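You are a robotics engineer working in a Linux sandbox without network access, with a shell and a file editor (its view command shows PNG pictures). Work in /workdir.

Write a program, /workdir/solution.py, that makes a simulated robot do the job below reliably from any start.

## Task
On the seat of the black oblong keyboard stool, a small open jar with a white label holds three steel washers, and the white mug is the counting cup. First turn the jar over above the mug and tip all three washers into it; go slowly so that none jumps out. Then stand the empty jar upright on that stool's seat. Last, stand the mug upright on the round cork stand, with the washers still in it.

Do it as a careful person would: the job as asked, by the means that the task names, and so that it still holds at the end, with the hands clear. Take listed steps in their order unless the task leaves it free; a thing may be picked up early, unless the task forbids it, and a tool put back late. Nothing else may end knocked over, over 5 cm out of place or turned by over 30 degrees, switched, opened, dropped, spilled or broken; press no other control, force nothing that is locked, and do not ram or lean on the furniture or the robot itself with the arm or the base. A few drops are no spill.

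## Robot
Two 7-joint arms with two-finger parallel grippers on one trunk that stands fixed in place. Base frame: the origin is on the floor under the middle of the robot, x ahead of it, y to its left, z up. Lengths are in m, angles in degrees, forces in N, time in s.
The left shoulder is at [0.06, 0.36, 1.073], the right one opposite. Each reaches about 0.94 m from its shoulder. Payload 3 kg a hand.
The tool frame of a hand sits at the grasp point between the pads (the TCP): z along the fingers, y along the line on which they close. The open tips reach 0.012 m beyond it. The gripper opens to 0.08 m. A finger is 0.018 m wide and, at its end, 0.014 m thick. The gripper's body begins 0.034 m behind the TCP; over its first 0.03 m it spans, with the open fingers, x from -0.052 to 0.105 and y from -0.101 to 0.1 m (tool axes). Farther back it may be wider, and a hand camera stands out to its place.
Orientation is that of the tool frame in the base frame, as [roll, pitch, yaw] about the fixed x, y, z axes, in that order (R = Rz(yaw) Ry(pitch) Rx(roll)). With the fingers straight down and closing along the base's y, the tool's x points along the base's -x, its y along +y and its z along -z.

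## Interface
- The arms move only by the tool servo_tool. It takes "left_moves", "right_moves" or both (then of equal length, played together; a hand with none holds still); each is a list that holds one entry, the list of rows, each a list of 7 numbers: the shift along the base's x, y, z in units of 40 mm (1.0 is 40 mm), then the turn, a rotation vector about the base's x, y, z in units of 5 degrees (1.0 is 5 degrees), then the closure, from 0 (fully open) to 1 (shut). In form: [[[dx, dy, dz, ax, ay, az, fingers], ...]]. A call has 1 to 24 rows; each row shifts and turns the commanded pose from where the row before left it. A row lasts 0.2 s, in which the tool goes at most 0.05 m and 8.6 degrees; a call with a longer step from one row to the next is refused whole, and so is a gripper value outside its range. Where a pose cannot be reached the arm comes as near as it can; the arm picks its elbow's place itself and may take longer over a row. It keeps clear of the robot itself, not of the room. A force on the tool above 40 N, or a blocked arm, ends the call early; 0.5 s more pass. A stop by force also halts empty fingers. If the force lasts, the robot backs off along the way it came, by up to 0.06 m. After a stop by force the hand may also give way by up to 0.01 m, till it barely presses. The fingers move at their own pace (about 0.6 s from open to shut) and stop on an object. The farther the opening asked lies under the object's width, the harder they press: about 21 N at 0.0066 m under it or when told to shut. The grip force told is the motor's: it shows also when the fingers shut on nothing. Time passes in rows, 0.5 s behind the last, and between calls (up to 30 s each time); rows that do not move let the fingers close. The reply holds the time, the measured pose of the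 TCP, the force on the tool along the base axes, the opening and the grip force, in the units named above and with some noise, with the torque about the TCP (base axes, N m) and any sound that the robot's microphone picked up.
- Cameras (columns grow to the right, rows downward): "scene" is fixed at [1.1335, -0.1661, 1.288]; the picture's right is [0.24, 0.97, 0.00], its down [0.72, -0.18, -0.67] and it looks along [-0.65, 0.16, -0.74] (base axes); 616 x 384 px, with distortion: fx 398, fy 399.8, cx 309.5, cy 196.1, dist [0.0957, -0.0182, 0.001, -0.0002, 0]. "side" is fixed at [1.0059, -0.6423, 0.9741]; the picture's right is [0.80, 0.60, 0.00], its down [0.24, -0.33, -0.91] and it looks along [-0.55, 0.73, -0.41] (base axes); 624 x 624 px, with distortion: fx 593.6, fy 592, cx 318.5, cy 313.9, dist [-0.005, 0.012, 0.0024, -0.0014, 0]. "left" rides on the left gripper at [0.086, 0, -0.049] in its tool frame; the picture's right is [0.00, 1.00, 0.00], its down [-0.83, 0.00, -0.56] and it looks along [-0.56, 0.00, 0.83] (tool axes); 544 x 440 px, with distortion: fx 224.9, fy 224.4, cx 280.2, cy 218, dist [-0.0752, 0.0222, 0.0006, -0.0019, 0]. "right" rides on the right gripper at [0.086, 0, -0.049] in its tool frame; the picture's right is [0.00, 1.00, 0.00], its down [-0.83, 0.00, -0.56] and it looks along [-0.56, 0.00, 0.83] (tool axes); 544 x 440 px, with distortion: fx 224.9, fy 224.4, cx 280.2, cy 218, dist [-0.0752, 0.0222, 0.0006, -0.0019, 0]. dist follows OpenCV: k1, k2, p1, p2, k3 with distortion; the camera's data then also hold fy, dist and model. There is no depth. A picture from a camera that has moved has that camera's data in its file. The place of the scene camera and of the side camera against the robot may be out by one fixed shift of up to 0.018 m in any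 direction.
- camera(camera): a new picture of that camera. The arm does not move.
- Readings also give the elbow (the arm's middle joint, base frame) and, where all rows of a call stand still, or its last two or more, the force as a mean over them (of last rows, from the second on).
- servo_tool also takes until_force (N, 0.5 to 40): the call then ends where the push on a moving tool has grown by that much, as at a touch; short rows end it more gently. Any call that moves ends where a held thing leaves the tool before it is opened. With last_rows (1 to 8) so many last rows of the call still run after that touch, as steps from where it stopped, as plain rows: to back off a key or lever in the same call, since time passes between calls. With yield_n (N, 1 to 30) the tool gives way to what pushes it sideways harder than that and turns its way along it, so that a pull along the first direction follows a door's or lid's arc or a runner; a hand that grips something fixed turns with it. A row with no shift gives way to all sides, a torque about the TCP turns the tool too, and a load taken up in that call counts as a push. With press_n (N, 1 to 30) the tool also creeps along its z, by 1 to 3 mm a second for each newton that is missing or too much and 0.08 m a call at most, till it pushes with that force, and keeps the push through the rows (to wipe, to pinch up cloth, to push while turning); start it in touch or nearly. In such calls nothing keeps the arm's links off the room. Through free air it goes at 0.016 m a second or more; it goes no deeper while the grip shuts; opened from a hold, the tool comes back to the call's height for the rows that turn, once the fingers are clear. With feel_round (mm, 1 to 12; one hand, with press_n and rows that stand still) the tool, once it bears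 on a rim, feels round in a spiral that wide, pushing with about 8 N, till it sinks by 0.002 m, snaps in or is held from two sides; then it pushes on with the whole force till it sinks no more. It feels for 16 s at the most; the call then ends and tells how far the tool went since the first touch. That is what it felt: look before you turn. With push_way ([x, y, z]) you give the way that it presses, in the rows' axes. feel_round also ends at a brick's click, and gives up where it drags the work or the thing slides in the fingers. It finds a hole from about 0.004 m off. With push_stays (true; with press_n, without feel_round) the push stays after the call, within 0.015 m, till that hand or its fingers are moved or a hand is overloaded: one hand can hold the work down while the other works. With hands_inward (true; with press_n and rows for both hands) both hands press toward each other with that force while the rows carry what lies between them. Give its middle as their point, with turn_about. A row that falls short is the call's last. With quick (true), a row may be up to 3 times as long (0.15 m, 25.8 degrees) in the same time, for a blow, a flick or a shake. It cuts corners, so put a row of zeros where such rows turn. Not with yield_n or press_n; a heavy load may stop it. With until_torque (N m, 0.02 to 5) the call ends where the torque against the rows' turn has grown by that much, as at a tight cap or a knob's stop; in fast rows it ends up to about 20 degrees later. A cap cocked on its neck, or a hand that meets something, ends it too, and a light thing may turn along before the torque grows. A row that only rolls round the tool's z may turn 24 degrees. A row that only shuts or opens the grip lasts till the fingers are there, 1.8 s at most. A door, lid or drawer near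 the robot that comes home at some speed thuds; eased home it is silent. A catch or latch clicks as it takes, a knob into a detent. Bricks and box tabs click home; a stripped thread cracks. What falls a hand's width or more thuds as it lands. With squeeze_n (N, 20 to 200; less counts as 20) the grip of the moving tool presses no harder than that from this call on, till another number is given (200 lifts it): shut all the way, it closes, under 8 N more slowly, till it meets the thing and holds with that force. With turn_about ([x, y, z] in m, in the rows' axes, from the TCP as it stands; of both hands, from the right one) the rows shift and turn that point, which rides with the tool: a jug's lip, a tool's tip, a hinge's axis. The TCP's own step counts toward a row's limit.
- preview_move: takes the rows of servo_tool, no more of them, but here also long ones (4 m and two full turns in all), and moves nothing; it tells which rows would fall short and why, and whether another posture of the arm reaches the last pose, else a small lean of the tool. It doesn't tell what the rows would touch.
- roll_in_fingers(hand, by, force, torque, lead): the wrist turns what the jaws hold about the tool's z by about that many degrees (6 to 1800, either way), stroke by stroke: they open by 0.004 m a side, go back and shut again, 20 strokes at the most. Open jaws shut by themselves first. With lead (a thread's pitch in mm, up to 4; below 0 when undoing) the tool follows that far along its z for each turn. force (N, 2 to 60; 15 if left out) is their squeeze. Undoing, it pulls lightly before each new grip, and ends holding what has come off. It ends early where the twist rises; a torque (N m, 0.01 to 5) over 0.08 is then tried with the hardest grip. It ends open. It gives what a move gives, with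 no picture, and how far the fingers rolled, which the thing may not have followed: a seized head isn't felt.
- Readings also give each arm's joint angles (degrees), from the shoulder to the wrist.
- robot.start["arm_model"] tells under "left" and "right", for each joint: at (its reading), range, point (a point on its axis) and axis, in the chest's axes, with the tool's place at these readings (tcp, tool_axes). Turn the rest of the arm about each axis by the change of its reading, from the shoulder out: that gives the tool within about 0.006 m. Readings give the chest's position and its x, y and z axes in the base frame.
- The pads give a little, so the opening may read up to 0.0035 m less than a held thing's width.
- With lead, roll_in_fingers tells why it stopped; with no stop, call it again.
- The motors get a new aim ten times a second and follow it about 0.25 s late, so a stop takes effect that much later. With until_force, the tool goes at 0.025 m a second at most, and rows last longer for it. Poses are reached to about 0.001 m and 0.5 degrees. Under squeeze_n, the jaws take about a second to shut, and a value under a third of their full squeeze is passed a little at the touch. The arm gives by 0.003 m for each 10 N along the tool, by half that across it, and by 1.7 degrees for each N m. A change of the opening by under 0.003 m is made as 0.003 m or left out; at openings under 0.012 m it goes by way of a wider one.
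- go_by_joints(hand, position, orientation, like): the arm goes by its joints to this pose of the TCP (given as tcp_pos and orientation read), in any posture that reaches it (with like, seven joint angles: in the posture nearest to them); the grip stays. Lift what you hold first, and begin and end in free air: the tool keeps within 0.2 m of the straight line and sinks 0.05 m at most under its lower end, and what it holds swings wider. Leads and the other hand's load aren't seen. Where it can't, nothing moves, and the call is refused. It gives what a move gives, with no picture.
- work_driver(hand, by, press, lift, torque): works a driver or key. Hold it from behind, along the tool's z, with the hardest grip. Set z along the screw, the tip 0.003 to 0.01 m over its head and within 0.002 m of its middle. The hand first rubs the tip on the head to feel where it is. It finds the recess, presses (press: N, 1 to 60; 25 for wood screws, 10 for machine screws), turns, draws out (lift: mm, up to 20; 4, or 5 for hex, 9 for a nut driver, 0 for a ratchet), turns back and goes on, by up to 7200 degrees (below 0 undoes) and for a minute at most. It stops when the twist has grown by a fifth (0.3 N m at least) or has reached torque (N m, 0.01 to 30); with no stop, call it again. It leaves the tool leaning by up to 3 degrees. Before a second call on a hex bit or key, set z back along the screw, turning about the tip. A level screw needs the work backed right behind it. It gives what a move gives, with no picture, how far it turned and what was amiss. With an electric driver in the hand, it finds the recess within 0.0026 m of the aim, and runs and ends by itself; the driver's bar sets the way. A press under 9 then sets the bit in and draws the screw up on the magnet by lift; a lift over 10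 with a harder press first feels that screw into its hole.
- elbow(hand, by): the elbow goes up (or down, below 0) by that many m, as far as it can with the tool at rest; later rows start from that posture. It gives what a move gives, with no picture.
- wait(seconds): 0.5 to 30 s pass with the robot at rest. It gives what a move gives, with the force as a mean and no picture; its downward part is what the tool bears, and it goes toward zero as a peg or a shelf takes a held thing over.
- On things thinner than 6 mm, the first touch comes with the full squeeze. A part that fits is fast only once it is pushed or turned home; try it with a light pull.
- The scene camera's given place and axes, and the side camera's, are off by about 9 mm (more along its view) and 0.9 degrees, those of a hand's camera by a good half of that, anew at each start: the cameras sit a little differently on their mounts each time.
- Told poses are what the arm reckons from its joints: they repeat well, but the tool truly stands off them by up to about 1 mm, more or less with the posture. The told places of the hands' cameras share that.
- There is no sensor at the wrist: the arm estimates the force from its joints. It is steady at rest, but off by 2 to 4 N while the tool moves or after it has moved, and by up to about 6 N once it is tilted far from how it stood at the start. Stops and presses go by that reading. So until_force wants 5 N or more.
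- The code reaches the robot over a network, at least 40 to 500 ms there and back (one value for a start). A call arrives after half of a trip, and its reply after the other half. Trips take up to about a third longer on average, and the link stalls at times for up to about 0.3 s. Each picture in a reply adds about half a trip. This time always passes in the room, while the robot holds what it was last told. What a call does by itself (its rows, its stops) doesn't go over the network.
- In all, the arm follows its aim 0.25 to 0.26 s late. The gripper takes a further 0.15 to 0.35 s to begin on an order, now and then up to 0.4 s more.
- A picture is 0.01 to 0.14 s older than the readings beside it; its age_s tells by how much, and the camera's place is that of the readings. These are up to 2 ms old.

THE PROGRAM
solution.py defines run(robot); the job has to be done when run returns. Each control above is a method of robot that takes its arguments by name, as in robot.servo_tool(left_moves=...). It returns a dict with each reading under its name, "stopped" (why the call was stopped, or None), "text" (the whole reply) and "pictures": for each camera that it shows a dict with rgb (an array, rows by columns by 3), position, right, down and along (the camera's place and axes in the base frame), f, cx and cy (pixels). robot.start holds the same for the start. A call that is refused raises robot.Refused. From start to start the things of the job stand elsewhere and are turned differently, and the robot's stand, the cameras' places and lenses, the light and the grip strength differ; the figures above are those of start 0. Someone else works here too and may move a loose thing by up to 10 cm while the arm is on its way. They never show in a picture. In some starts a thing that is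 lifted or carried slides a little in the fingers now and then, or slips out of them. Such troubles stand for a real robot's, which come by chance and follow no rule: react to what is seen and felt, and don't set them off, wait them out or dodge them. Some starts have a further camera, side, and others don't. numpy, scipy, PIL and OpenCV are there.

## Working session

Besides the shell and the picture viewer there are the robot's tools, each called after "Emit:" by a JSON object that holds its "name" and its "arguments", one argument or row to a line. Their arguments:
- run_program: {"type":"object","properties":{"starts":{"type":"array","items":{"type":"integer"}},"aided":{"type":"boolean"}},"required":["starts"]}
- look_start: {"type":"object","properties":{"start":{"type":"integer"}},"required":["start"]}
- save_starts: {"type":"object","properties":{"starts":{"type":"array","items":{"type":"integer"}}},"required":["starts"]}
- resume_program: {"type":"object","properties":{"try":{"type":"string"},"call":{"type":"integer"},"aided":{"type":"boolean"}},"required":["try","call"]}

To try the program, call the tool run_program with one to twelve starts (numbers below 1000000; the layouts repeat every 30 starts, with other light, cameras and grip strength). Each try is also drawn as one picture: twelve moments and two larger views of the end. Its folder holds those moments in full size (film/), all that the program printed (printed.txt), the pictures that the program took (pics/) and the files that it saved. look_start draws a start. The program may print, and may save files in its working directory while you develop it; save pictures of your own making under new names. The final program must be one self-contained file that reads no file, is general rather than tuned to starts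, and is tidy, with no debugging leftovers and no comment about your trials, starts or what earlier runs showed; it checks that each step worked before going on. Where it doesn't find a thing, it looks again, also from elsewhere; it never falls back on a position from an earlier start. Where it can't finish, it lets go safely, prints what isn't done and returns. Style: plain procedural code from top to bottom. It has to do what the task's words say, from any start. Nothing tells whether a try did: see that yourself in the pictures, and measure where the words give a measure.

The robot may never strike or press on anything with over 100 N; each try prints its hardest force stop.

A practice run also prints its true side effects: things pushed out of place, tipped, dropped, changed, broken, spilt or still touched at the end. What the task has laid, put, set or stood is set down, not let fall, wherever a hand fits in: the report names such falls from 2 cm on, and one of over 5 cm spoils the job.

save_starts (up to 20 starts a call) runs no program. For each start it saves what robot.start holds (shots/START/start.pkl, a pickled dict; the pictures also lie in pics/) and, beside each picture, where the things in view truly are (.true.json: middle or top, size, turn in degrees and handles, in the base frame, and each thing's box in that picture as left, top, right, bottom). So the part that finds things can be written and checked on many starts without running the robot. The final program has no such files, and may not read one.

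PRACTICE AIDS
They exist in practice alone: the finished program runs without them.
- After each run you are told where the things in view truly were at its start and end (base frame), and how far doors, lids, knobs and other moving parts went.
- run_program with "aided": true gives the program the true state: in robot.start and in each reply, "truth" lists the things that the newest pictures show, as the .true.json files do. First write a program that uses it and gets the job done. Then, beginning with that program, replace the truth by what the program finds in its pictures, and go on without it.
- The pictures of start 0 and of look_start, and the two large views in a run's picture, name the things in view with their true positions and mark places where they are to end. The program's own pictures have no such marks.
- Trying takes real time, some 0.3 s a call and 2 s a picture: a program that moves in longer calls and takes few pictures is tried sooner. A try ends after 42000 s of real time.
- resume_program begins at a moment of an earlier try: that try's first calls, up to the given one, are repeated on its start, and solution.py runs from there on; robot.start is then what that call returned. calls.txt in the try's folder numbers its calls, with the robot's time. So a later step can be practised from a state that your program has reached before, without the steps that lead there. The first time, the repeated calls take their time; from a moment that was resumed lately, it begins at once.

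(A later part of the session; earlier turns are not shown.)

Emit:
{"name": "run_program", "arguments": {
  "starts": [18,26,1,21,0,7,9,22],
  "aided": true
}}

```text
start 18: the program ran to its end; ended at 226 s after 204 calls; force stops 0; side effects: none; picture: runs/022_start18/film.png
truly, at the start (base frame, m): small jar middle [0.652, -0.16, 0.509], turned -90.0 degrees; mug middle [0.652, -0.071, 0.514], turned -92.0 degrees; washer middle [0.65, -0.16, 0.477], turned -90.0 degrees; cork record stand middle [0.667, 0.137, 0.474], turned -93.0 degrees
truly, at the end (base frame, m): small jar middle [0.644, -0.163, 0.51], turned -90.0 degrees; mug middle [0.668, 0.122, 0.532], turned -89.0 degrees; washer middle [0.66, 0.152, 0.493], turned -72.0 degrees; washer middle [0.689, 0.143, 0.493], turned -146.0 degrees; washer middle [0.668, 0.139, 0.492], turned -35.0 degrees; stool seat top [0.651, -0.052, 0.468], turned -100.0 degrees; cork record stand middle [0.667, 0.137, 0.474], turned -93.0 degrees; keyboard stool middle [0.651, -0.052, 0.234], turned -100.0 degrees
scenario mug (0.065, -0.065)
by right
now at [ 0.731 -0.119  0.56 ] 64.6
All done.

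start 26: the program ran to its end; ended at 248 s after 208 calls; force stops 0; side effects: none; picture: runs/022_start26/film.png
truly, at the start (base frame, m): small jar middle [0.652, -0.16, 0.509], turned -90.0 degrees; mug middle [0.652, -0.071, 0.514], turned -92.0 degrees; washer middle [0.65, -0.16, 0.472], turned -90.0 degrees; washer middle [0.65, -0.16, 0.477], turned -90.0 degrees; stool seat top [0.651, -0.052, 0.468], turned -100.0 degrees; cork record stand middle [0.668, 0.132, 0.474], turned -90.0 degrees
truly, at the end (base frame, m): small jar middle [0.626, -0.177, 0.51], turned -90.0 degrees; mug middle [0.667, 0.12, 0.533], turned -86.0 degrees; washer middle [0.665, 0.132, 0.494], turned -111.0 degrees; washer middle [0.656, 0.142, 0.492], turned -167.0 degrees; washer middle [0.685, 0.145, 0.491], turned -119.0 degrees; stool seat top [0.651, -0.052, 0.468], turned -100.0 degrees; cork record stand middle [0.668, 0.132, 0.474], turned -90.0 degrees; keyboard stool middle [0.651, -0.052, 0.234], turned -100.0 degrees
truly, parts that move: stool clamp knob turns from 0 (shut) to 360 (open) degrees: 360 at the start, 360 to 360 on the way, 360 at the end
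scenario mug (0.065, -0.065)
by right
now at [ 0.73  -0.117  0.56 ] 72.0
All done.

start 1: the program ran to its end; ended at 222 s after 159 calls; force stops 0; side effects: none; picture: runs/022_start1/film.png
truly, at the start (base frame, m): small jar middle [0.652, -0.21, 0.509], turned -90.0 degrees; mug middle [0.652, -0.121, 0.514], turned -92.0 degrees; washer middle [0.65, -0.21, 0.472], turned -90.0 degrees; washer middle [0.65, -0.21, 0.474], turned -90.0 degrees; washer middle [0.65, -0.21, 0.477], turned -90.0 degrees; stool seat top [0.651, -0.102, 0.468], turned -100.0 degrees; cork record stand middle [0.668, 0.084, 0.474], turned -88.0 degrees
truly, at the end (base frame, m): small jar middle [0.611, -0.124, 0.51], turned -86.0 degrees; mug middle [0.671, 0.07, 0.533], turned -87.0 degrees; washer middle [0.659, 0.072, 0.493], turned 56.0 degrees; washer middle [0.662, 0.101, 0.491], turned -24.0 degrees; washer middle [0.685, 0.073, 0.493], turned 107.0 degrees; stool seat top [0.651, -0.102, 0.468], turned -100.0 degrees; cork record stand middle [0.668, 0.084, 0.474], turned -88.0 degrees; keyboard stool middle [0.651, -0.102, 0.234], turned -100.0 degrees
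truly, parts that move: stool clamp knob turns from 0 (shut) to 360 (open) degrees: 360 at the start, 360 to 360 on the way, 360 at the end
scenario mug (-0.07, -0.07)
by left
now at [ 0.569 -0.172  0.563] 66.3
All done.

start 21: the program ran to its end; ended at 228 s after 153 calls; force stops 0; side effects: none; picture: runs/022_start21/film.png
truly, at the start (base frame, m): small jar middle [0.652, -0.16, 0.509], turned -90.0 degrees; mug middle [0.652, -0.071, 0.514], turned -92.0 degrees; stool seat top [0.651, -0.052, 0.468], turned -100.0 degrees; cork record stand middle [0.668, 0.134, 0.474], turned -89.0 degrees
truly, at the end (base frame, m): small jar middle [0.655, -0.16, 0.509], turned -90.0 degrees; mug middle [0.667, 0.121, 0.533], turned -93.0 degrees; washer middle [0.648, 0.144, 0.491], turned 34.0 degrees; washer middle [0.678, 0.124, 0.493], turned -135.0 degrees; washer middle [0.662, 0.142, 0.494], turned 89.0 degrees; stool seat top [0.651, -0.052, 0.468], turned -100.0 degrees; cork record stand middle [0.668, 0.134, 0.474], turned -89.0 degrees; keyboard stool middle [0.651, -0.052, 0.234], turned -100.0 degrees
truly, parts that move: stool clamp knob turns from 0 (shut) to 360 (open) degrees: 360 at the start, 360 to 360 on the way, 360 at the end
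scenario mug (-0.07, -0.07)
by left
now at [ 0.569 -0.12   0.562] 68.2
All done.

start 0: the program ran to its end; ended at 202 s after 142 calls; force stops 0; side effects: none; picture: runs/022_start0/film.png
truly, at the start (base frame, m): small jar middle [0.652, -0.11, 0.509], turned -90.0 degrees; mug middle [0.652, -0.021, 0.514], turned -92.0 degrees; washer middle [0.65, -0.11, 0.472], turned -90.0 degrees; washer middle [0.65, -0.11, 0.474], turned -90.0 degrees; washer middle [0.65, -0.11, 0.477], turned -90.0 degrees; stool seat top [0.651, -0.002, 0.468], turned -100.0 degrees; cork record stand middle [0.668, 0.181, 0.474], turned -89.0 degrees
truly, at the end (base frame, m): small jar middle [0.652, -0.111, 0.509], turned -90.0 degrees; mug middle [0.667, 0.169, 0.533], turned -91.0 degrees; washer middle [0.653, 0.178, 0.495], turned 136.0 degrees; washer middle [0.661, 0.191, 0.493], turned 145.0 degrees; washer middle [0.675, 0.2, 0.491], turned -165.0 degrees; stool seat top [0.651, -0.002, 0.468], turned -100.0 degrees; cork record stand middle [0.668, 0.182, 0.474], turned -89.0 degrees; keyboard stool middle [0.651, -0.002, 0.234], turned -100.0 degrees
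scenario mug (0.06, 0.085)
by left
now at [0.724 0.083 0.563] 68.8
All done.

start 7: the program ran to its end; ended at 208 s after 125 calls; force stops 0; side effects: none; picture: runs/022_start7/film.png
truly, at the start (base frame, m): small jar middle [0.652, -0.21, 0.509], turned -90.0 degrees; mug middle [0.652, -0.121, 0.514], turned -92.0 degrees; washer middle [0.65, -0.21, 0.472], turned -90.0 degrees; washer middle [0.65, -0.21, 0.474], turned -90.0 degrees; washer middle [0.65, -0.21, 0.477], turned -90.0 degrees; stool seat top [0.651, -0.102, 0.468], turned -100.0 degrees; cork record stand middle [0.668, 0.086, 0.474], turned -90.0 degrees
truly, at the end (base frame, m): small jar middle [0.649, -0.24, 0.509], turned -86.0 degrees; mug middle [0.666, 0.074, 0.532], turned -94.0 degrees; washer middle [0.65, 0.096, 0.494], turned 64.0 degrees; washer middle [0.653, 0.093, 0.491], turned -76.0 degrees; washer middle [0.683, 0.08, 0.493], turned -123.0 degrees; stool seat top [0.651, -0.102, 0.468], turned -100.0 degrees; cork record stand middle [0.668, 0.086, 0.474], turned -90.0 degrees; keyboard stool middle [0.651, -0.102, 0.234], turned -100.0 degrees
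scenario jar (0.06, -0.03)
now at [ 0.719 -0.242  0.533] 68.9
All done.

start 9: the program ran to its end; ended at 174 s after 125 calls; force stops 0; side effects: none; picture: runs/022_start9/film.png
truly, at the start (base frame, m): small jar middle [0.652, -0.11, 0.509], turned -90.0 degrees; mug middle [0.652, -0.021, 0.514], turned -92.0 degrees; washer middle [0.65, -0.11, 0.472], turned -90.0 degrees; washer middle [0.65, -0.11, 0.474], turned -90.0 degrees; washer middle [0.65, -0.11, 0.477], turned -90.0 degrees; stool seat top [0.651, -0.002, 0.468], turned -100.0 degrees; cork record stand middle [0.667, 0.183, 0.474], turned -91.0 degrees
truly, at the end (base frame, m): small jar middle [0.654, -0.135, 0.509], turned -86.0 degrees; mug middle [0.666, 0.17, 0.533], turned -92.0 degrees; washer middle [0.649, 0.193, 0.494], turned 77.0 degrees; washer middle [0.669, 0.206, 0.492], turned -83.0 degrees; washer middle [0.657, 0.196, 0.491], turned -146.0 degrees; stool seat top [0.651, -0.002, 0.468], turned -100.0 degrees; cork record stand middle [0.667, 0.183, 0.474], turned -91.0 degrees; keyboard stool middle [0.651, -0.002, 0.234], turned -100.0 degrees
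scenario jar (0.06, -0.03)
now at [ 0.722 -0.141  0.533] 57.0
All done.

start 22: the program ran to its end; ended at 187 s after 125 calls; force stops 0; side effects: none; picture: runs/022_start22/film.png
truly, at the start (base frame, m): small jar middle [0.652, -0.16, 0.509], turned -90.0 degrees; mug middle [0.652, -0.071, 0.514], turned -92.0 degrees; washer middle [0.65, -0.16, 0.472], turned -90.0 degrees; washer middle [0.65, -0.16, 0.474], turned -90.0 degrees; washer middle [0.65, -0.16, 0.477], turned -90.0 degrees; cork record stand middle [0.667, 0.134, 0.474], turned -91.0 degrees
truly, at the end (base frame, m): small jar middle [0.65, -0.191, 0.509], turned -93.0 degrees; mug middle [0.665, 0.121, 0.533], turned -94.0 degrees; washer middle [0.66, 0.149, 0.491], turned -124.0 degrees; washer middle [0.659, 0.126, 0.494], turned 45.0 degrees; washer middle [0.683, 0.148, 0.491], turned -103.0 degrees; stool seat top [0.651, -0.052, 0.468], turned -100.0 degrees; cork record stand middle [0.667, 0.134, 0.474], turned -90.0 degrees; keyboard stool middle [0.651, -0.052, 0.234], turned -100.0 degrees
scenario jar (-0.07, -0.04)
now at [ 0.571 -0.198  0.535] 60.7
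All done.
```

```bash
cd /workdir && cat mk.sh && ./mk.sh && wc -l solution.py && awk 'length>120' solution.py | wc -l && grep -n "truth\|open(" solution.py; python3 -m pyflakes solution.py 2>&1 | head
```

```text
#!/bin/bash
cd /workdir/src; cat a_model.py b_vision.py c_motion.py d_task.py > ../solution.py
[ "$1" = dev ] && cat z_dev.py >> ../solution.py
python3 -c "import ast;ast.parse(open('/workdir/solution.py').read())"
1085 solution.py
0
python3.13: No module named pyflakes
```

```bash
cd /workdir && sed -n 1,420p solution.py
```

```text
"""Tips the washers from the jar into the mug, stands the jar on the seat and the mug on the cork stand.

The hand cameras follow three circles of known size: the mug's rim, the white ring on the jar's neck and
the top of the stand. The right hand handles the jar, the left hand the mug where it can reach it, and
the free hand watches. A pose is a pair (position, rotation matrix). A thing's pose has its origin in the
middle of its circle, z along its axis and, for the mug, x toward the handle.
"""
import cv2
import numpy as np
from scipy.optimize import least_squares
from scipy.spatial import cKDTree
from scipy.spatial.transform import Rotation

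STEPS = ("tipping the washers into the mug", "standing the empty jar on the seat", "standing the mug on the stand")
UP = np.array([0.0, 0.0, 1.0])
HANDS = ("left", "right")
SIDE = {"left": 1, "right": -1}
CAMERA = np.array([0.086, 0.0, -0.049])
# The gripper's body as boxes in the tool frame, the palm first.
HAND_BODY = [((-0.023, 0.023), (-0.101, 0.101), (-0.064, -0.034)), ((-0.032, 0.032), (-0.104, 0.104), (-0.125, -0.064)),
             ((-0.052, -0.02), (-0.02, 0.02), (-0.08, -0.038)), ((-0.046, 0.046), (-0.046, 0.046), (-0.25, -0.1)),
             ((0.068, 0.105), (-0.016, 0.016), (-0.075, -0.034)), ((0.03, 0.07), (-0.008, 0.008), (-0.1, -0.06))]
# Each arm's working posture, and the azimuth and pitch at which its hand watches.
POSTURE = {"left": [20, 50, 0, 90, 0, 0, -165], "right": [6, 70, 7, 76, 121, 30, 9]}
GAZE = {"left": (-25, 65), "right": (40, 45)}

# Each circle's radius, half its thickness and its height over the thing's foot.
RING = {"mug": (0.0379, 0.0021, 0.095), "jar": (0.0229, 0.0017, 0.0695), "stand": (0.0495, 0.0, 0.02),
        "washer": (0.0088, 0.003, 0.003)}
# Each thing's outline, as heights over its foot and the radii there.
SHAPE = {"mug": ([0, 0.097], [0.04, 0.04]), "jar": ([0, 0.056, 0.072, 0.086], [0.029, 0.029, 0.0255, 0.023]),
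         "stand": ([0, 0.02], [0.05, 0.05])}
HANDLE = ((0.04, 0.077), (-0.008, 0.008), (-0.08, -0.007))
MUG_TAPER = 0.018
MOUTH_RADIUS, MOUTH_HEIGHT = 0.0205, 0.0165

# The pour: the hand's roll and pitch, and how far the jar's lip stays beside and before the mug's axis.
POUR = np.array([(0, 16, 0.125, 0.0), (45, 16, 0.075, 0.0), (90, 16, 0.015, 0.0), (105, 15, 0.008, 0.0),
                 (120, 13, 0.007, 0.003), (135, 10, 0.007, 0.007), (150, 8, 0.006, 0.009), (165, 5, 0.004, 0.009)])
JAR_GRIP_HEIGHT, JAR_GRIP_WIDTH = 0.046, 0.057
OPEN, AJAR, SHUT = 0.0, 0.55, 1.0

now = {}      # the newest readings
aim = {}      # hand: commanded pose
closure = {}  # hand: commanded closure
mount = {}    # hand: shift and turn of its camera against the told place
first = {}    # thing: pose in which it was first seen
place = {}    # thing: pose in which it was last seen
stood = {}    # thing: pose in which it was last grasped
held = {}     # hand: (thing, its pose in the tool frame)
taken = {}    # hand: pose in the tool frame that the held thing had when it was grasped


# ---------------------------------------------------------------- geometry

def unit(v):
    return v / (np.linalg.norm(v, axis=-1, keepdims=True) + 1e-12)


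def level(v):
    return unit(v * [1, 1, 0])


def heading(degrees):
    return np.array([np.cos(np.radians(degrees)), np.sin(np.radians(degrees)), 0.0])


def turn_onto(a, b):
    normal = np.cross(a, b)
    return Rotation.from_rotvec(unit(normal) * np.arctan2(np.linalg.norm(normal), a @ b)).as_matrix()


def facing(azimuth, pitch, roll=0.0):
    """The tool's rotation with the fingers toward azimuth, pitched down, and the camera on top at roll 0."""
    z = heading(azimuth) * np.cos(np.radians(pitch)) - UP * np.sin(np.radians(pitch))
    y = heading(azimuth - 90)
    return np.column_stack([np.cross(y, z), y, z]) @ Rotation.from_euler("z", roll, degrees=True).as_matrix()


def compose(a, b):
    return a[0] + a[1] @ b[0], a[1] @ b[1]


def inverse(pose):
    return -pose[1].T @ pose[0], pose[1].T


def shifted(pose, by):
    return pose[0] + by, pose[1]


def placed(pose, points):
    return pose[0] + points @ pose[1].T


def distance(a, b):
    return np.linalg.norm(a[0] - b[0])


def lean(pose):
    return np.degrees(np.arccos(np.clip(pose[1][2, 2], -1, 1)))


def between(start, poses, step, turn):
    """Poses along straight legs through the given ones, at most step (m) and turn (degrees) apart."""
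    result = []
    for end in poses:
        rotation = Rotation.from_matrix(end[1] @ start[1].T).as_rotvec()
        count = int(np.ceil(max(distance(start, end) / step, np.degrees(np.linalg.norm(rotation)) / turn, 1e-9)))
        for share in np.arange(1, count + 1) / count:
            result.append((start[0] + share * (end[0] - start[0]),
                           Rotation.from_rotvec(share * rotation).as_matrix() @ start[1]))
        start = end
    return result


def circle(radius, count):
    angle = np.arange(count) * 2 * np.pi / count
    return radius * np.column_stack([np.cos(angle), np.sin(angle), np.zeros(count)])


def box_points(box, step):
    ticks = [np.linspace(a, b, int(np.ceil(abs(b - a) / step)) + 1) for a, b in box]
    grid = np.stack(np.meshgrid(*ticks, indexing="ij"), -1)
    outside = np.ones(grid.shape[:3], bool)
    outside[1:-1, 1:-1, 1:-1] = False
    return grid[outside]


def hand_parts(width, step):
    """Points on the fingers, the palm and then the other parts of a hand, in the tool frame."""
    boxes = []
    for side in (1, -1):
        boxes.append(((-0.009, 0.009), (side * width / 2, side * (width / 2 + 0.015)), (-0.01, 0.012)))
        boxes.append(((-0.0105, 0.0105), (side * (width / 2 + 0.003), side * (width / 2 + 0.027)), (-0.034, -0.012)))
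    return [box_points(box, step) for box in boxes + HAND_BODY]


def hand_points(width):
    return np.vstack(hand_parts(width, 0.009))


def thing_parts(thing):
    heights, radii = SHAPE[thing]
    body = np.vstack([circle(np.interp(h, heights, radii), 32) + UP * (h - RING[thing][2])
                      for h in np.linspace(0, heights[-1], 13)])
    return [body, box_points(HANDLE, 0.008)] if thing == "mug" else [body]


def thing_points(thing, pose):
    return placed(pose, np.vstack(thing_parts(thing)))


def foot(thing, pose):
    return pose[0] - RING[thing][2] * pose[1][:, 2]


def gap(points, things, hollow=False):
    """The least distance from the points to these standing things."""
    least = 1.0
    for thing in set(things) & set(place):
        local = placed(inverse(place[thing]), points)
        heights, radii = SHAPE[thing]
        radial = np.hypot(local[:, 0], local[:, 1]) - radii[0]
        if hollow and thing == "mug":
            radial = np.abs(radial + RING["mug"][1]) - RING["mug"][1]
        over = local[:, 2] + RING[thing][2] - heights[-1]
        least = min(least, np.hypot(np.maximum(radial, 0), np.maximum(over, 0)).min())
        if thing == "mug":
            low, high = np.array(HANDLE).T
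            least = min(least, np.linalg.norm(local - np.clip(local, low, high), axis=1).min())
    return least


def clearance(points, poses, things, hollow=False):
    """The least gap of tool-frame points on their way through the poses."""
    way = poses[:1] + between(poses[0], poses[1:], 0.012, 6)
    return gap(np.vstack([placed(pose, points) for pose in way]), things, hollow)


# ---------------------------------------------------------------- pictures

def tool_pose(hand):
    return (np.array(now[hand + "_tcp_pos"]),
            Rotation.from_euler("xyz", now[hand + "_orientation"], degrees=True).as_matrix())


def camera_pose(view):
    axes = np.array([view["right"], view["down"], view["along"]]).T
    error = mount[view["hand"]]
    return view["position"] + axes @ error[:3], axes @ cv2.Rodrigues(error[3:])[0]


def project(view, points):
    eye, axes = camera_pose(view)
    local = (points - eye) @ axes
    depth = np.maximum(local[..., 2], 1e-4)
    x, y = np.clip(local[..., 0] / depth, -3, 3), np.clip(local[..., 1] / depth, -3, 3)
    k1, k2, p1, p2, k3 = view.get("dist", np.zeros(5))
    r2 = x * x + y * y
    k = 1 + r2 * (k1 + r2 * (k2 + r2 * k3))
    u = view["f"] * (x * k + 2 * p1 * x * y + p2 * (r2 + 2 * x * x)) + view["cx"]
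    v = view.get("fy", view["f"]) * (y * k + p1 * (r2 + 2 * y * y) + 2 * p2 * x * y) + view["cy"]
    return np.stack([u, v], -1)


def sample(image, pixels):
    return cv2.remap(image, pixels.astype(np.float32), None, cv2.INTER_LINEAR, borderMode=cv2.BORDER_CONSTANT)


def unhidden(view, parts):
    """A mask of the picture without these convex parts."""
    eye, axes = camera_pose(view)
    mask = np.ones(view["rgb"].shape[:2], np.float32)
    for points in parts:
        ahead = points[unit(points - eye) @ axes[:, 2] > 0.35]
        if len(ahead) > 2:
            cv2.fillConvexPoly(mask, cv2.convexHull(project(view, ahead).astype(np.int32)), 0)
    return cv2.erode(mask, np.ones((9, 9)), borderValue=0)


def make_view(picture, hand):
    """Adds to a picture, for each thing, a grey picture in which it is bright, and the mask of the hands."""
    view = dict(picture, hand=hand)
    rgb = picture["rgb"].astype(np.float32)
    soft = cv2.GaussianBlur(rgb, (0, 0), 0.8)
    warmth = np.maximum(soft[..., 0] - soft[..., 2], 0)
    white = cv2.GaussianBlur(rgb.min(2), (0, 0), 0.6)
    view["mug"] = view["washer"] = np.log(white + 40)
    view["jar"] = np.log(np.maximum(white - warmth, 0.25 * white) + 40)
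    red, green, blue = np.moveaxis(np.log(soft + 25), 2, 0)
    view["stand"] = 2 * (green - blue) - 2 * np.maximum(red - green - 0.4, 0) + 0.5 * np.log(soft.mean(2) + 40)
    parts = []
    for other in HANDS:
        own = hand_parts(now[other + "_width"], 0.012)[:5 if other == hand else None]
        parts += [placed(tool_pose(other), points) for points in own]
    view["free"] = unhidden(view, parts)
    return view


def look(robot, hand):
    view = make_view(robot.camera(camera=hand)["pictures"][hand], hand)
    for other, (thing, in_hand) in held.items():
        place[thing] = compose(tool_pose(other), in_hand)
    return view


def past(view, *things):
    """The view with these things masked too."""
    parts = [placed(place[thing], points) for thing in things for points in thing_parts(thing)]
    return dict(view, free=view["free"] * unhidden(view, parts))


def square(centre, reach, step=0.002):
    x, y = np.mgrid[-reach:reach:step, -reach:reach:step]
    return centre + np.stack([x, y, 0 * x], -1)


def ring_scores(view, thing, grid):
    """For each point of a level grid, how well the picture's edges fit the thing's circle there (up to 1)."""
    radius, half, _ = RING[thing]
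    step = grid[1, 0, 0] - grid[0, 0, 0]
    pixels = project(view, grid)
    plan = sample(view[thing], pixels)
    free = (sample(view["free"], pixels) > 0.99).astype(np.float32)
    gx, gy = np.gradient(cv2.GaussianBlur(plan, (0, 0), 0.6))
    weight = free / (np.hypot(gx, gy) + 0.05)
    cells = int((radius + 0.008) / step)
    dx, dy = np.mgrid[-cells:cells + 1, -cells:cells + 1] * step + 1e-9
    r = np.hypot(dx, dy)
    inner, outer = (np.exp(-0.5 * ((r - radius - side * (half + 0.0006)) / 0.0012) ** 2) for side in (-1, 1))
    kernel = -outer if thing == "stand" else inner - outer
    kernel /= np.abs(kernel).sum()
    seen, along_x, along_y = (cv2.filter2D(image, -1, part.astype(np.float32), borderType=cv2.BORDER_CONSTANT)
                              for image, part in ((free, np.abs(kernel)), (gx * weight, kernel * dx / r),
                                                  (gy * weight, kernel * dy / r)))
    return (along_x + along_y) / np.maximum(seen, 0.7)


def peaks(score, grid, count):
    score, found = score.copy(), []
    for _ in range(count):
        found.append(grid.reshape(-1, 3)[score.argmax()])
        score[np.linalg.norm(grid - found[-1], axis=-1) < 0.015] = -1
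    return found


def wall_outline(view, pose):
    """Like outline, for the two lines in which the mug's wall ends."""
    eye = placed(inverse(pose), camera_pose(view)[0])
    off_axis = np.hypot(eye[0], eye[1])
    depth = np.tile(np.linspace(0.008, 0.085, 16), 2)[:, None]
    angle = np.arctan2(eye[1], eye[0]) + np.repeat([1, -1], 16) * np.arccos(0.04 / max(off_axis, 0.04))
    out = np.column_stack([np.cos(angle), np.sin(angle), np.zeros(32)])
    return placed(pose, (0.04 - MUG_TAPER * depth) * out - depth * UP), out @ pose[1].T, np.full(32, off_axis > 0.06)


def outline(view, thing, pose):
    """Points on the edges that a thing shows, the way to their dark side, and which of them are clear."""
    radius, half, height = RING[thing]
    axis, out = pose[1][:, 2], circle(1.0, 72) @ pose[1].T
    points = pose[0] + radius * out
    ray = unit(points - camera_pose(view)[0])
    far = np.sum(out * ray, 1) > 0
    across = unit(np.cross(np.cross(axis, out), ray))
    across *= np.sign(np.sum(across * out, 1, keepdims=True))
    if thing == "stand":
        return points - np.outer(~far, axis) * height, across, np.ones(72, bool)
    points, across = np.r_[points + half * across, points - half * across], np.r_[across, -across]
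    if thing == "jar":
        return points, across, np.ones(144, bool)
    wall, outward, clear = wall_outline(view, pose)
    return np.r_[points, wall], np.r_[across, outward], np.r_[far, ~far, clear]


def find_edges(view, thing, pose, reach):
    """The bright-to-dark edges within reach (pixels) of the circle's outline."""
    points, dark_side, clear = outline(view, thing, pose)
    pixels = project(view, points)
    normal = unit(project(view, points + 1e-4 * dark_side) - pixels)
    offsets = np.arange(-reach - 1, reach + 1.01, 0.25)
    lines = pixels[:, None] + offsets[:, None] * normal[:, None]
    profile = np.exp(sample(view[thing], lines))
    fall = (profile[:, :-4] - profile[:, 4:]) / profile.mean(1, keepdims=True)
    offsets, rows = offsets[2:-2], np.arange(len(pixels))
    best = np.argmax(fall * np.exp(-0.5 * (offsets / reach) ** 2), 1)
    for _ in range(2):
        best = np.clip(best, 1, len(offsets) - 2)
        best += np.argmax(fall[rows[:, None], best[:, None] + [-1, 0, 1]], 1) - 1
    clear = clear & (sample(view["free"], lines).min(1) > 0.99)
    strength = np.maximum(fall[rows, best], 0)
    found = clear & (strength > 0.025) & (np.abs(offsets[best]) < reach + 0.3)
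    return {"view": view, "thing": thing, "pixels": pixels + offsets[best, None] * normal, "normal": normal,
            "weight": found * strength / (strength + 0.05), "clear": clear}


def edge_errors(edges, pose):
    pixels = project(edges["view"], outline(edges["view"], edges["thing"], pose)[0])
    return np.sum((pixels - edges["pixels"]) * edges["normal"], 1)


def misfit(edges, pose, scale):
    """Weighted edge errors, in which those far beyond scale (pixels) count little."""
    errors = edge_errors(edges, pose)
    return edges["weight"] * errors / np.sqrt(np.hypot(1, errors / scale) + 0.25 * (errors / scale) ** 2)


def varied(pose, x):
    return pose[0] + x[:3], pose[1] @ cv2.Rodrigues(np.r_[x[3:], 0.0])[0]


def fit_ring(view, thing, guess, slack=0.005, sway=0.05):
    """Fits the circle near a guess that is good to about slack (m) and sway (radians).

    Returns its pose and how much of its outline the picture bears out (up to 1)."""
    sigma, x = np.array([slack] * 3 + [sway] * 2), np.zeros(5)
    millimetre = 0.001 * view["f"] / np.linalg.norm(guess[0] - camera_pose(view)[0])
    for reach in np.maximum([4, 3, 2.4, 1.5], np.array([5, 2.8, 1.7, 1]) * millimetre):
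        edges = find_edges(view, thing, varied(guess, x), reach)
        x = least_squares(lambda y: np.r_[misfit(edges, varied(guess, y), max(0.6, reach / 4)), y / sigma], x,
                          x_scale=sigma, max_nfev=8).x
    pose = varied(guess, x)
    fits = np.abs(edge_errors(edges, pose)) < max(0.9, 0.45 * millimetre)
    least = 70 if thing == "jar" else 35
    return pose, np.sum(fits * np.minimum(edges["weight"] / 0.6, 1)) / max(edges["clear"].sum(), least)


def find(view, thing, reach=0.13):
    """The pose of an upright thing at or around its last place, or None."""
    last = place[thing]
    pose, support = fit_ring(view, thing, last, slack=0.003)
    for rise in (0, RING["stand"][2], -RING["stand"][2]) if thing == "mug" else (0,):
        if support < 0.7:
            grid = square(last[0] + rise * UP, reach + RING[thing][0])
            score = ring_scores(view, thing, grid) * (np.linalg.norm(grid - last[0], axis=-1) < reach)
            fits = [fit_ring(view, thing, (centre, last[1])) for centre in peaks(score, grid, 3)]
            pose, support = max(fits + [(pose, support)], key=lambda fit: fit[1])
    return pose if support > 0.55 and lean(pose) < 15 else None


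def pivoted(in_hand, degrees):
    """The pose in the tool frame, turned about the line on which the fingers close."""
    return compose((np.zeros(3), Rotation.from_euler("y", degrees, degrees=True).as_matrix()), in_hand)


def best_in_hand(view, hand, guesses):
    """The best fit from these guesses in the tool frame. One that has pivoted since the grasp counts less."""
    tool = tool_pose(hand)
    fits = [fit_ring(view, held[hand][0], compose(tool, guess), slack=0.003, sway=0.08) for guess in guesses]
    fits = [(compose(inverse(tool), pose), support) for pose, support in fits]
    return max(fits, key=lambda fit: fit[1] - 0.01 * lean(compose(inverse(taken[hand]), fit[0])))


def find_in_hand(view, hand):
    """The held thing's pose in the tool frame, sought where it would slide and pivot, or None."""
    thing, last = held[hand]
    tool, start = tool_pose(hand), taken[hand]
    guesses = [pivoted(shifted(start, slide * start[1][:, 2] + [0, 0, out]), degrees)
               for slide in np.arange(-0.036, 0.031, 0.002) for out in (-0.003, 0, 0.003) for degrees in (-6, 0, 6)]
    guesses.sort(key=lambda guess: -find_edges(view, thing, compose(tool, guess), 2)["weight"].mean())
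    pose, _ = best_in_hand(view, hand, [last] + guesses[:4])
    pose, support = best_in_hand(view, hand, [pivoted(pose, degrees) for degrees in (0, -7, 7, 15)])
    return pose if support > 0.55 else None


def with_handle(view, pose):
    """The mug's pose, turned about its axis till x points at the bright bar of the handle."""
    arc = np.array([(0.048, 0, -0.011), (0.054, 0, -0.011), (0.06, 0, -0.014), (0.066, 0, -0.02), (0.07, 0, -0.03)])
    poses = [(pose[0], pose[1] @ cv2.Rodrigues(UP * angle)[0]) for angle in np.radians(np.arange(0, 360, 3))]
    middle, one_side, other_side = (
        sample(view["mug"], project(view, np.array([placed(turned, arc + [0, side, 0]) for turned in poses])))
        for side in (0, 0.012, -0.012))
    contrast = (middle - np.maximum(one_side, other_side)).mean(1)
    return poses[np.argmax(contrast + np.roll(contrast, 1) + np.roll(contrast, -1))]


def rough_places(views):
    """Searches the space before the robot for the three circles, standing at one common height."""
    best_total, best = 0, {}
    for seat in np.arange(0.38, 0.58, 0.012):
```

```bash
cd /workdir && sed -n 420,760p solution.py
```

```text
    for seat in np.arange(0.38, 0.58, 0.012):
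        total, found = 0, {}
        for thing in SHAPE:
            grid = square(np.array([0.65, 0, seat + RING[thing][2]]), 0.45)[50:-50]
            score = sum(cv2.dilate(ring_scores(view, thing, grid), np.ones((9, 9))) for view in views)
            score = cv2.GaussianBlur(score, (0, 0), 1.5)
            total += score.max()
            if score.max() > (1.0 if thing == "stand" else 0.7):
                found[thing] = (peaks(score, grid, 1)[0], np.eye(3))
        if total > best_total:
            best_total, best = total, found
    return best


def calibrate(views):
    """Fits the mounts of both hand cameras and the poses of the things to all views together."""
    sightings = []
    for thing in list(place):
        seen = [(view, find(view, thing)) for view in views]
        seen = [(view, pose) for view, pose in seen if pose]
        if seen:
            place[thing] = seen[-1][1]
            sightings += [find_edges(view, thing, pose, 1.5) for view, pose in seen
                          if distance(pose, place[thing]) < 0.03]
        else:
            del place[thing]
    guesses = dict(place)
    sigma = np.r_[np.tile([0.005] * 3 + [0.009] * 3, 2), np.tile([0.03] * 3 + [0.1] * 2, len(guesses))]

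    def cost(x, scale):
        mount.update(zip(HANDS, x[:12].reshape(2, 6)))
        for thing, part in zip(guesses, x[12:].reshape(-1, 5)):
            place[thing] = varied(guesses[thing], part)
        return np.concatenate([x / sigma] + [misfit(edges, place[edges["thing"]], scale) for edges in sightings])

    x = np.zeros(len(sigma))
    for scale in (5.0, 0.6):
        x = least_squares(cost, x, x_scale=sigma, max_nfev=10, args=(scale,)).x
    cost(x, 0.6)


def bottom_contrast(view, pose):
    """How far the brightest patch of the jar's bottom, seen through its mouth, stands out from the rest."""
    eye = placed(inverse(pose), camera_pose(view)[0])
    points = square(UP * (0.007 - RING["jar"][2]), 0.024, 0.001).reshape(-1, 3)
    points = points[np.hypot(points[:, 0], points[:, 1]) < 0.023]
    for height in (0.0, MOUTH_HEIGHT):
        crossing = points + (eye - points) * (height - points[:, 2:]) / (eye[2] - points[:, 2:])
        points = points[np.hypot(crossing[:, 0], crossing[:, 1]) < MOUTH_RADIUS - 0.0015]
    if len(points) < 300:
        return None
    dark, bright = np.percentile(sample(view["washer"], project(view, placed(pose, points))[None]), [40, 97])
    return bright - dark


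def washer_score(view, centre, reach):
    """How well the best place within reach of the centre, at its height, looks like a washer."""
    grid = square(centre, reach + 0.02, 0.001)
    return ring_scores(view, "washer", grid)[np.linalg.norm(grid - centre, axis=-1) < reach].max()


# ---------------------------------------------------------------- moving

def rows_through(hand, poses):
    rows, last = [], aim[hand]
    for pose in poses:
        turn = Rotation.from_matrix(pose[1] @ last[1].T).as_rotvec(degrees=True)
        rows.append([*map(float, (pose[0] - last[0]) / 0.04), *map(float, turn / 5), closure[hand]])
        last = pose
    return rows


def reachable(robot, hand, poses):
    reply = robot.preview_move(**{hand + "_moves": [rows_through(hand, poses)]})
    return "fall short" not in reply["text"]


def below(hand):
    """The pose under the held thing, as high as it stood before."""
    thing, in_hand = held[hand]
    return np.r_[compose(tool_pose(hand), in_hand)[0][:2], stood[thing][0][2]], stood[thing][1]


def glide(robot, hand, poses, step=0.025, turn=6, **options):
    """Moves through the poses with step (m) and turn (degrees) a row. Tells whether it got there."""
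    way = between(aim[hand], poses, step, turn)
    for row in range(0, len(way), 24):
        part = way[row:row + 24]
        now.update(robot.servo_tool(**{hand + "_moves": [rows_through(hand, part)]}, **options))
        aim[hand] = part[-1]
        if hand in held and ("left the tool" in (now["stopped"] or "") or now[hand + "_width"] < 0.002):
            print("The", held[hand][0], "has slipped out of the fingers.")
            place[held[hand][0]] = below(hand)
            del held[hand]
        if now["stopped"] or distance(tool_pose(hand), aim[hand]) > 0.006:
            aim[hand] = tool_pose(hand)
            return False
    return True


def swing(robot, hand, pose):
    """Brings an arm into its working posture, in free air."""
    angles = Rotation.from_matrix(pose[1]).as_euler("xyz", degrees=True)
    now.update(robot.go_by_joints(hand=hand, position=pose[0].tolist(), orientation=angles.tolist(),
                                  like=POSTURE[hand]))
    aim[hand] = tool_pose(hand)


def set_fingers(robot, hand, value):
    if hand in held:
        thing, in_hand = held.pop(hand)
        place[thing] = (compose(tool_pose(hand), in_hand)[0], stood[thing][1])
    closure[hand] = value
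    glide(robot, hand, [aim[hand]])


def others(hand):
    return [thing for thing in place if hand not in held or thing != held[hand][0]]


def load_points(hand):
    """Points on the hand and on what it holds, in the tool frame."""
    points = hand_points(now[hand + "_width"])
    return np.vstack([points, thing_points(*held[hand])]) if hand in held else points


def make_way(robot, hand, way):
    """Takes the other hand out to its own side till it is clear of this hand's way."""
    other = "right" if hand == "left" else "left"
    own, points = (np.vstack(hand_parts(now[name + "_width"], 0.015)) for name in (hand, other))
    swept = cKDTree(np.vstack([placed(pose, own) for pose in between(way[0], way[1:], 0.02, 10)]))
    for shift in np.arange(0, 0.35, 0.025):
        aside = shifted(aim[other], np.array([0, SIDE[other] * shift, 0]))
        if swept.query(placed(aside, points), distance_upper_bound=0.03)[0].min() > 0.02:
            break
    return shift == 0 or glide(robot, other, [aside], step=0.035)


def travel(robot, hand, goal, step=0.025, turn=6):
    """Goes to the goal, straight or else as low over the things as is clear."""
    start, points, things = aim[hand], load_points(hand), others(hand)
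    margin = min(0.015, clearance(points, [start], things), clearance(points, [goal], things)) - 0.002
    way = [start, goal]
    for rise in np.arange(0, 0.2, 0.015):
        if clearance(points, way[-3:-1] if len(way) > 2 else way, things) >= max(margin, 0.003):
            break
        top = max(start[0][2], goal[0][2]) + rise
        way = [start] + [shifted(pose, UP * (top - pose[0][2])) for pose in (start, goal)] + [goal]
    return make_way(robot, hand, way) and glide(robot, hand, way[1:], step, turn)


def camera_at(position, azimuth, pitch):
    rotation = facing(azimuth, pitch)
    return position - rotation @ CAMERA, rotation


def watch_from(robot, hand, position):
    return travel(robot, hand, camera_at(position, *GAZE[hand]), step=0.035, turn=7)


def park(robot, hand, farther=0.0):
    """Puts a free hand to its own side, from where it sees the mug."""
    side, mug, jar = SIDE[hand], place["mug"][0], place["jar"][0]
    beside_mug, beside_jar = (0.13, 0.2) if hand == "left" else (0.15, 0.02)
    out = max(side * mug[1] + beside_mug, side * jar[1] + beside_jar) + farther
    return watch_from(robot, hand, np.array([mug[0], side * out, mug[2] + 0.25]))


def inspect(robot, hand, thing, height=0.18):
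    """Looks down on a thing, from other places too if need be, and notes its pose. Returns the view or None."""
    offsets = [(0, 0, 0), (0, 0, 0.1), (0, 0.08, 0.07), (0, -0.08, 0.07), (-0.08, 0, 0.07), (0.06, 0, 0.07)]
    offset = offsets.pop(0)
    for _ in range(9):
        over = place[thing][0]
        watch_from(robot, hand, over + UP * height + offset)
        view = look(robot, hand)
        pose = find(past(view, "mug") if thing == "stand" else view, thing, reach=0.2 if any(offset) else 0.13)
        if pose:
            place[thing] = with_handle(view, pose) if thing == "mug" else pose
            if np.linalg.norm(pose[0] - over - offset) < 0.02:
                return view
            offset = (0, 0, 0)
        elif offsets:
            offset = offsets.pop(0)
        else:
            break
    print("I see no upright", thing, "here.")
    return None


def note(view, thing):
    """Notes the thing's pose if the view shows it, and tells whether it does."""
    pose = find(view, thing)
    place[thing] = pose or place[thing]
    return bool(pose)


def confirmed(view, thing):
    """Notes the thing's pose and tells whether it is seen where it was."""
    last = place[thing]
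    return note(view, thing) and distance(place[thing], last) < 0.006


def grasp(robot, hand, thing, widths):
    set_fingers(robot, hand, SHUT)
    if widths[0] < now[hand + "_width"] < widths[1]:
        stood[thing], taken[hand] = place[thing], compose(inverse(tool_pose(hand)), place[thing])
        held[hand] = (thing, taken[hand])
    return hand in held


def measure_hold(robot, hand):
    """Looks how the held thing sits in the fingers now. Returns the view, or None where it is not seen."""
    for _ in range(2):
        if hand in held:
            view = look(robot, hand)
            in_hand = find_in_hand(view, hand)
            if in_hand:
                held[hand] = (held[hand][0], in_hand)
                place[held[hand][0]] = compose(tool_pose(hand), in_hand)
                return view
    return None


def hand_for(hand, goal, rotation):
    """The tool pose near this rotation that brings the held thing's circle and axis to those of the goal."""
    centre, frame = held[hand][1]
    rotation = turn_onto(rotation @ frame[:, 2], goal[1][:, 2]) @ rotation
    return goal[0] - rotation @ centre, rotation


def lower(robot, hand, goal, tolerance):
    """Lowers the held thing toward the goal till it bears on something. Tells whether that is at the goal."""
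    thing = held[hand][0]
    for _ in range(3):
        target = shifted(hand_for(hand, goal, aim[hand][1]), -0.015 * UP)
        touched = not glide(robot, hand, [target], step=0.002, until_force=6)
        measure_hold(robot, hand)
        if hand not in held or not touched:
            break
        if place[thing][0][2] < goal[0][2] + tolerance:
            return True
        glide(robot, hand, [shifted(aim[hand], 0.004 * UP)])
    return False


def lower_to_touch(robot, hand):
    """Lowers a thing that is still held straight down, onto whatever is under it."""
    if hand in held:
        height = compose(tool_pose(hand), held[hand][1])[0][2] - below(hand)[0][2]
        glide(robot, hand, [shifted(aim[hand], -(height + 0.02) * UP)], step=0.002, until_force=6)


# ---------------------------------------------------------------- finding the things

def survey(robot):
    """Finds the things and calibrates the hand cameras on them. Tells whether jar and mug were found."""
    views = [look(robot, hand) for hand in HANDS]
    place.update(rough_places(views))
    for x, y in ((0.1, -0.05), (-0.12, 0.1)):
        if "mug" not in place or "jar" not in place:
            for hand in HANDS:
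                glide(robot, hand, [shifted(aim[hand], np.array([x, SIDE[hand] * y, 0.01]))])
            views = [look(robot, hand) for hand in HANDS]
            place.update(rough_places(views))
    if "mug" not in place or "jar" not in place:
        return False
    mug, jar = place["mug"][0], place["jar"][0]
    stations = {"left": [camera_at(mug + [0, 0.1, 0.26], -25, 65), camera_at(mug + [0, -0.03, 0.19], -35, 55),
                         camera_at(mug + [0.04, 0.09, 0.17], -15, 82)],
                "right": [camera_at(jar + [0, 0, 0.29], 40, 45), camera_at(jar + [0, 0.03, 0.21], 30, 62),
                          camera_at(jar + [-0.06, -0.08, 0.2], 50, 16)]}
    for hand in HANDS:
        swing(robot, hand, stations[hand][0])
        for station in stations[hand]:
            glide(robot, hand, [station], step=0.035, turn=7)
            views.append(look(robot, hand))
        park(robot, hand)
    calibrate(views)
    first.update(place)
    return "mug" in place and "jar" in place


# ---------------------------------------------------------------- handling the jar

def jar_grasp(pose, azimuth):
    """The tool's way to a jar in this pose, from above and behind, ending in the grasp."""
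    rotation = turn_onto(UP, pose[1][:, 2]) @ facing(azimuth, 16)
    back = -level(rotation[:, 2])
    hold = (foot("jar", pose) + JAR_GRIP_HEIGHT * pose[1][:, 2] + 0.004 * back, rotation)
    return [shifted(hold, 0.07 * back + 0.1 * UP), shifted(hold, 0.06 * back + 0.02 * UP), hold]


def choose_grasp(robot, poses):
    """The first of these jar poses that the open hand can reach with room to spare, and from which azimuth."""
    points, choices = hand_points(0.08), []
    for rank, pose in enumerate(poses):
        for azimuth in range(-40, 101, 10):
            room = clearance(points, jar_grasp(pose, azimuth), ("mug", "stand"))
            if room > 0.002:
                choices.append((0.001 * rank + 0.00005 * abs(azimuth - 48) - min(room, 0.012), rank, azimuth))
    for _, rank, azimuth in sorted(choices)[:20]:
        way = jar_grasp(poses[rank], azimuth)
        if reachable(robot, "right", [way[0], way[2]]):
            return poses[rank], azimuth
    return None, None


def release_jar(robot):
    set_fingers(robot, "right", OPEN)
    pose = aim["right"]
    back = -level(pose[1][:, 2])
    glide(robot, "right", [shifted(pose, 0.06 * back + 0.02 * UP), shifted(pose, 0.07 * back + 0.1 * UP)], step=0.015)


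def take_jar(robot, azimuth):
    """Grasps the jar from the side and lifts it a little away from the mug. Tells whether it is held."""
    pose = place["jar"]
    way = jar_grasp(pose, azimuth)
    if not (travel(robot, "right", way[0]) and confirmed(look(robot, "right"), "jar")
            and confirmed(look(robot, "left"), "mug")):
        return False
    if not (glide(robot, "right", way[1:2], step=0.02) and confirmed(look(robot, "right"), "jar")):
        return False
    hold = jar_grasp((place["jar"][0], pose[1]), azimuth)[2]
    if not (glide(robot, "right", [hold], step=0.005, until_force=12) and confirmed(look(robot, "right"), "jar")
            and grasp(robot, "right", "jar", (0.052, 0.062))):
        release_jar(robot)
        return False
    mug = thing_points("mug", place["mug"])
    away = level(pose[0] - mug[np.argmin(np.linalg.norm(mug - pose[0], axis=1))])
    lift = [shifted(hold, 0.003 * away + 0.008 * UP), shifted(hold, 0.012 * away + 0.025 * UP)]
    return glide(robot, "right", lift, step=0.006)


def pour_way(in_hand, azimuth):
    """Tool poses that turn the jar over with its lip as low over the mug as is clear, their rolls and rises."""
    rim = place["mug"][0]
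    seat = foot("mug", place["mug"])[2]
    centre, frame = in_hand
    hand, jar = hand_points(JAR_GRIP_WIDTH), thing_points("jar", in_hand)
```

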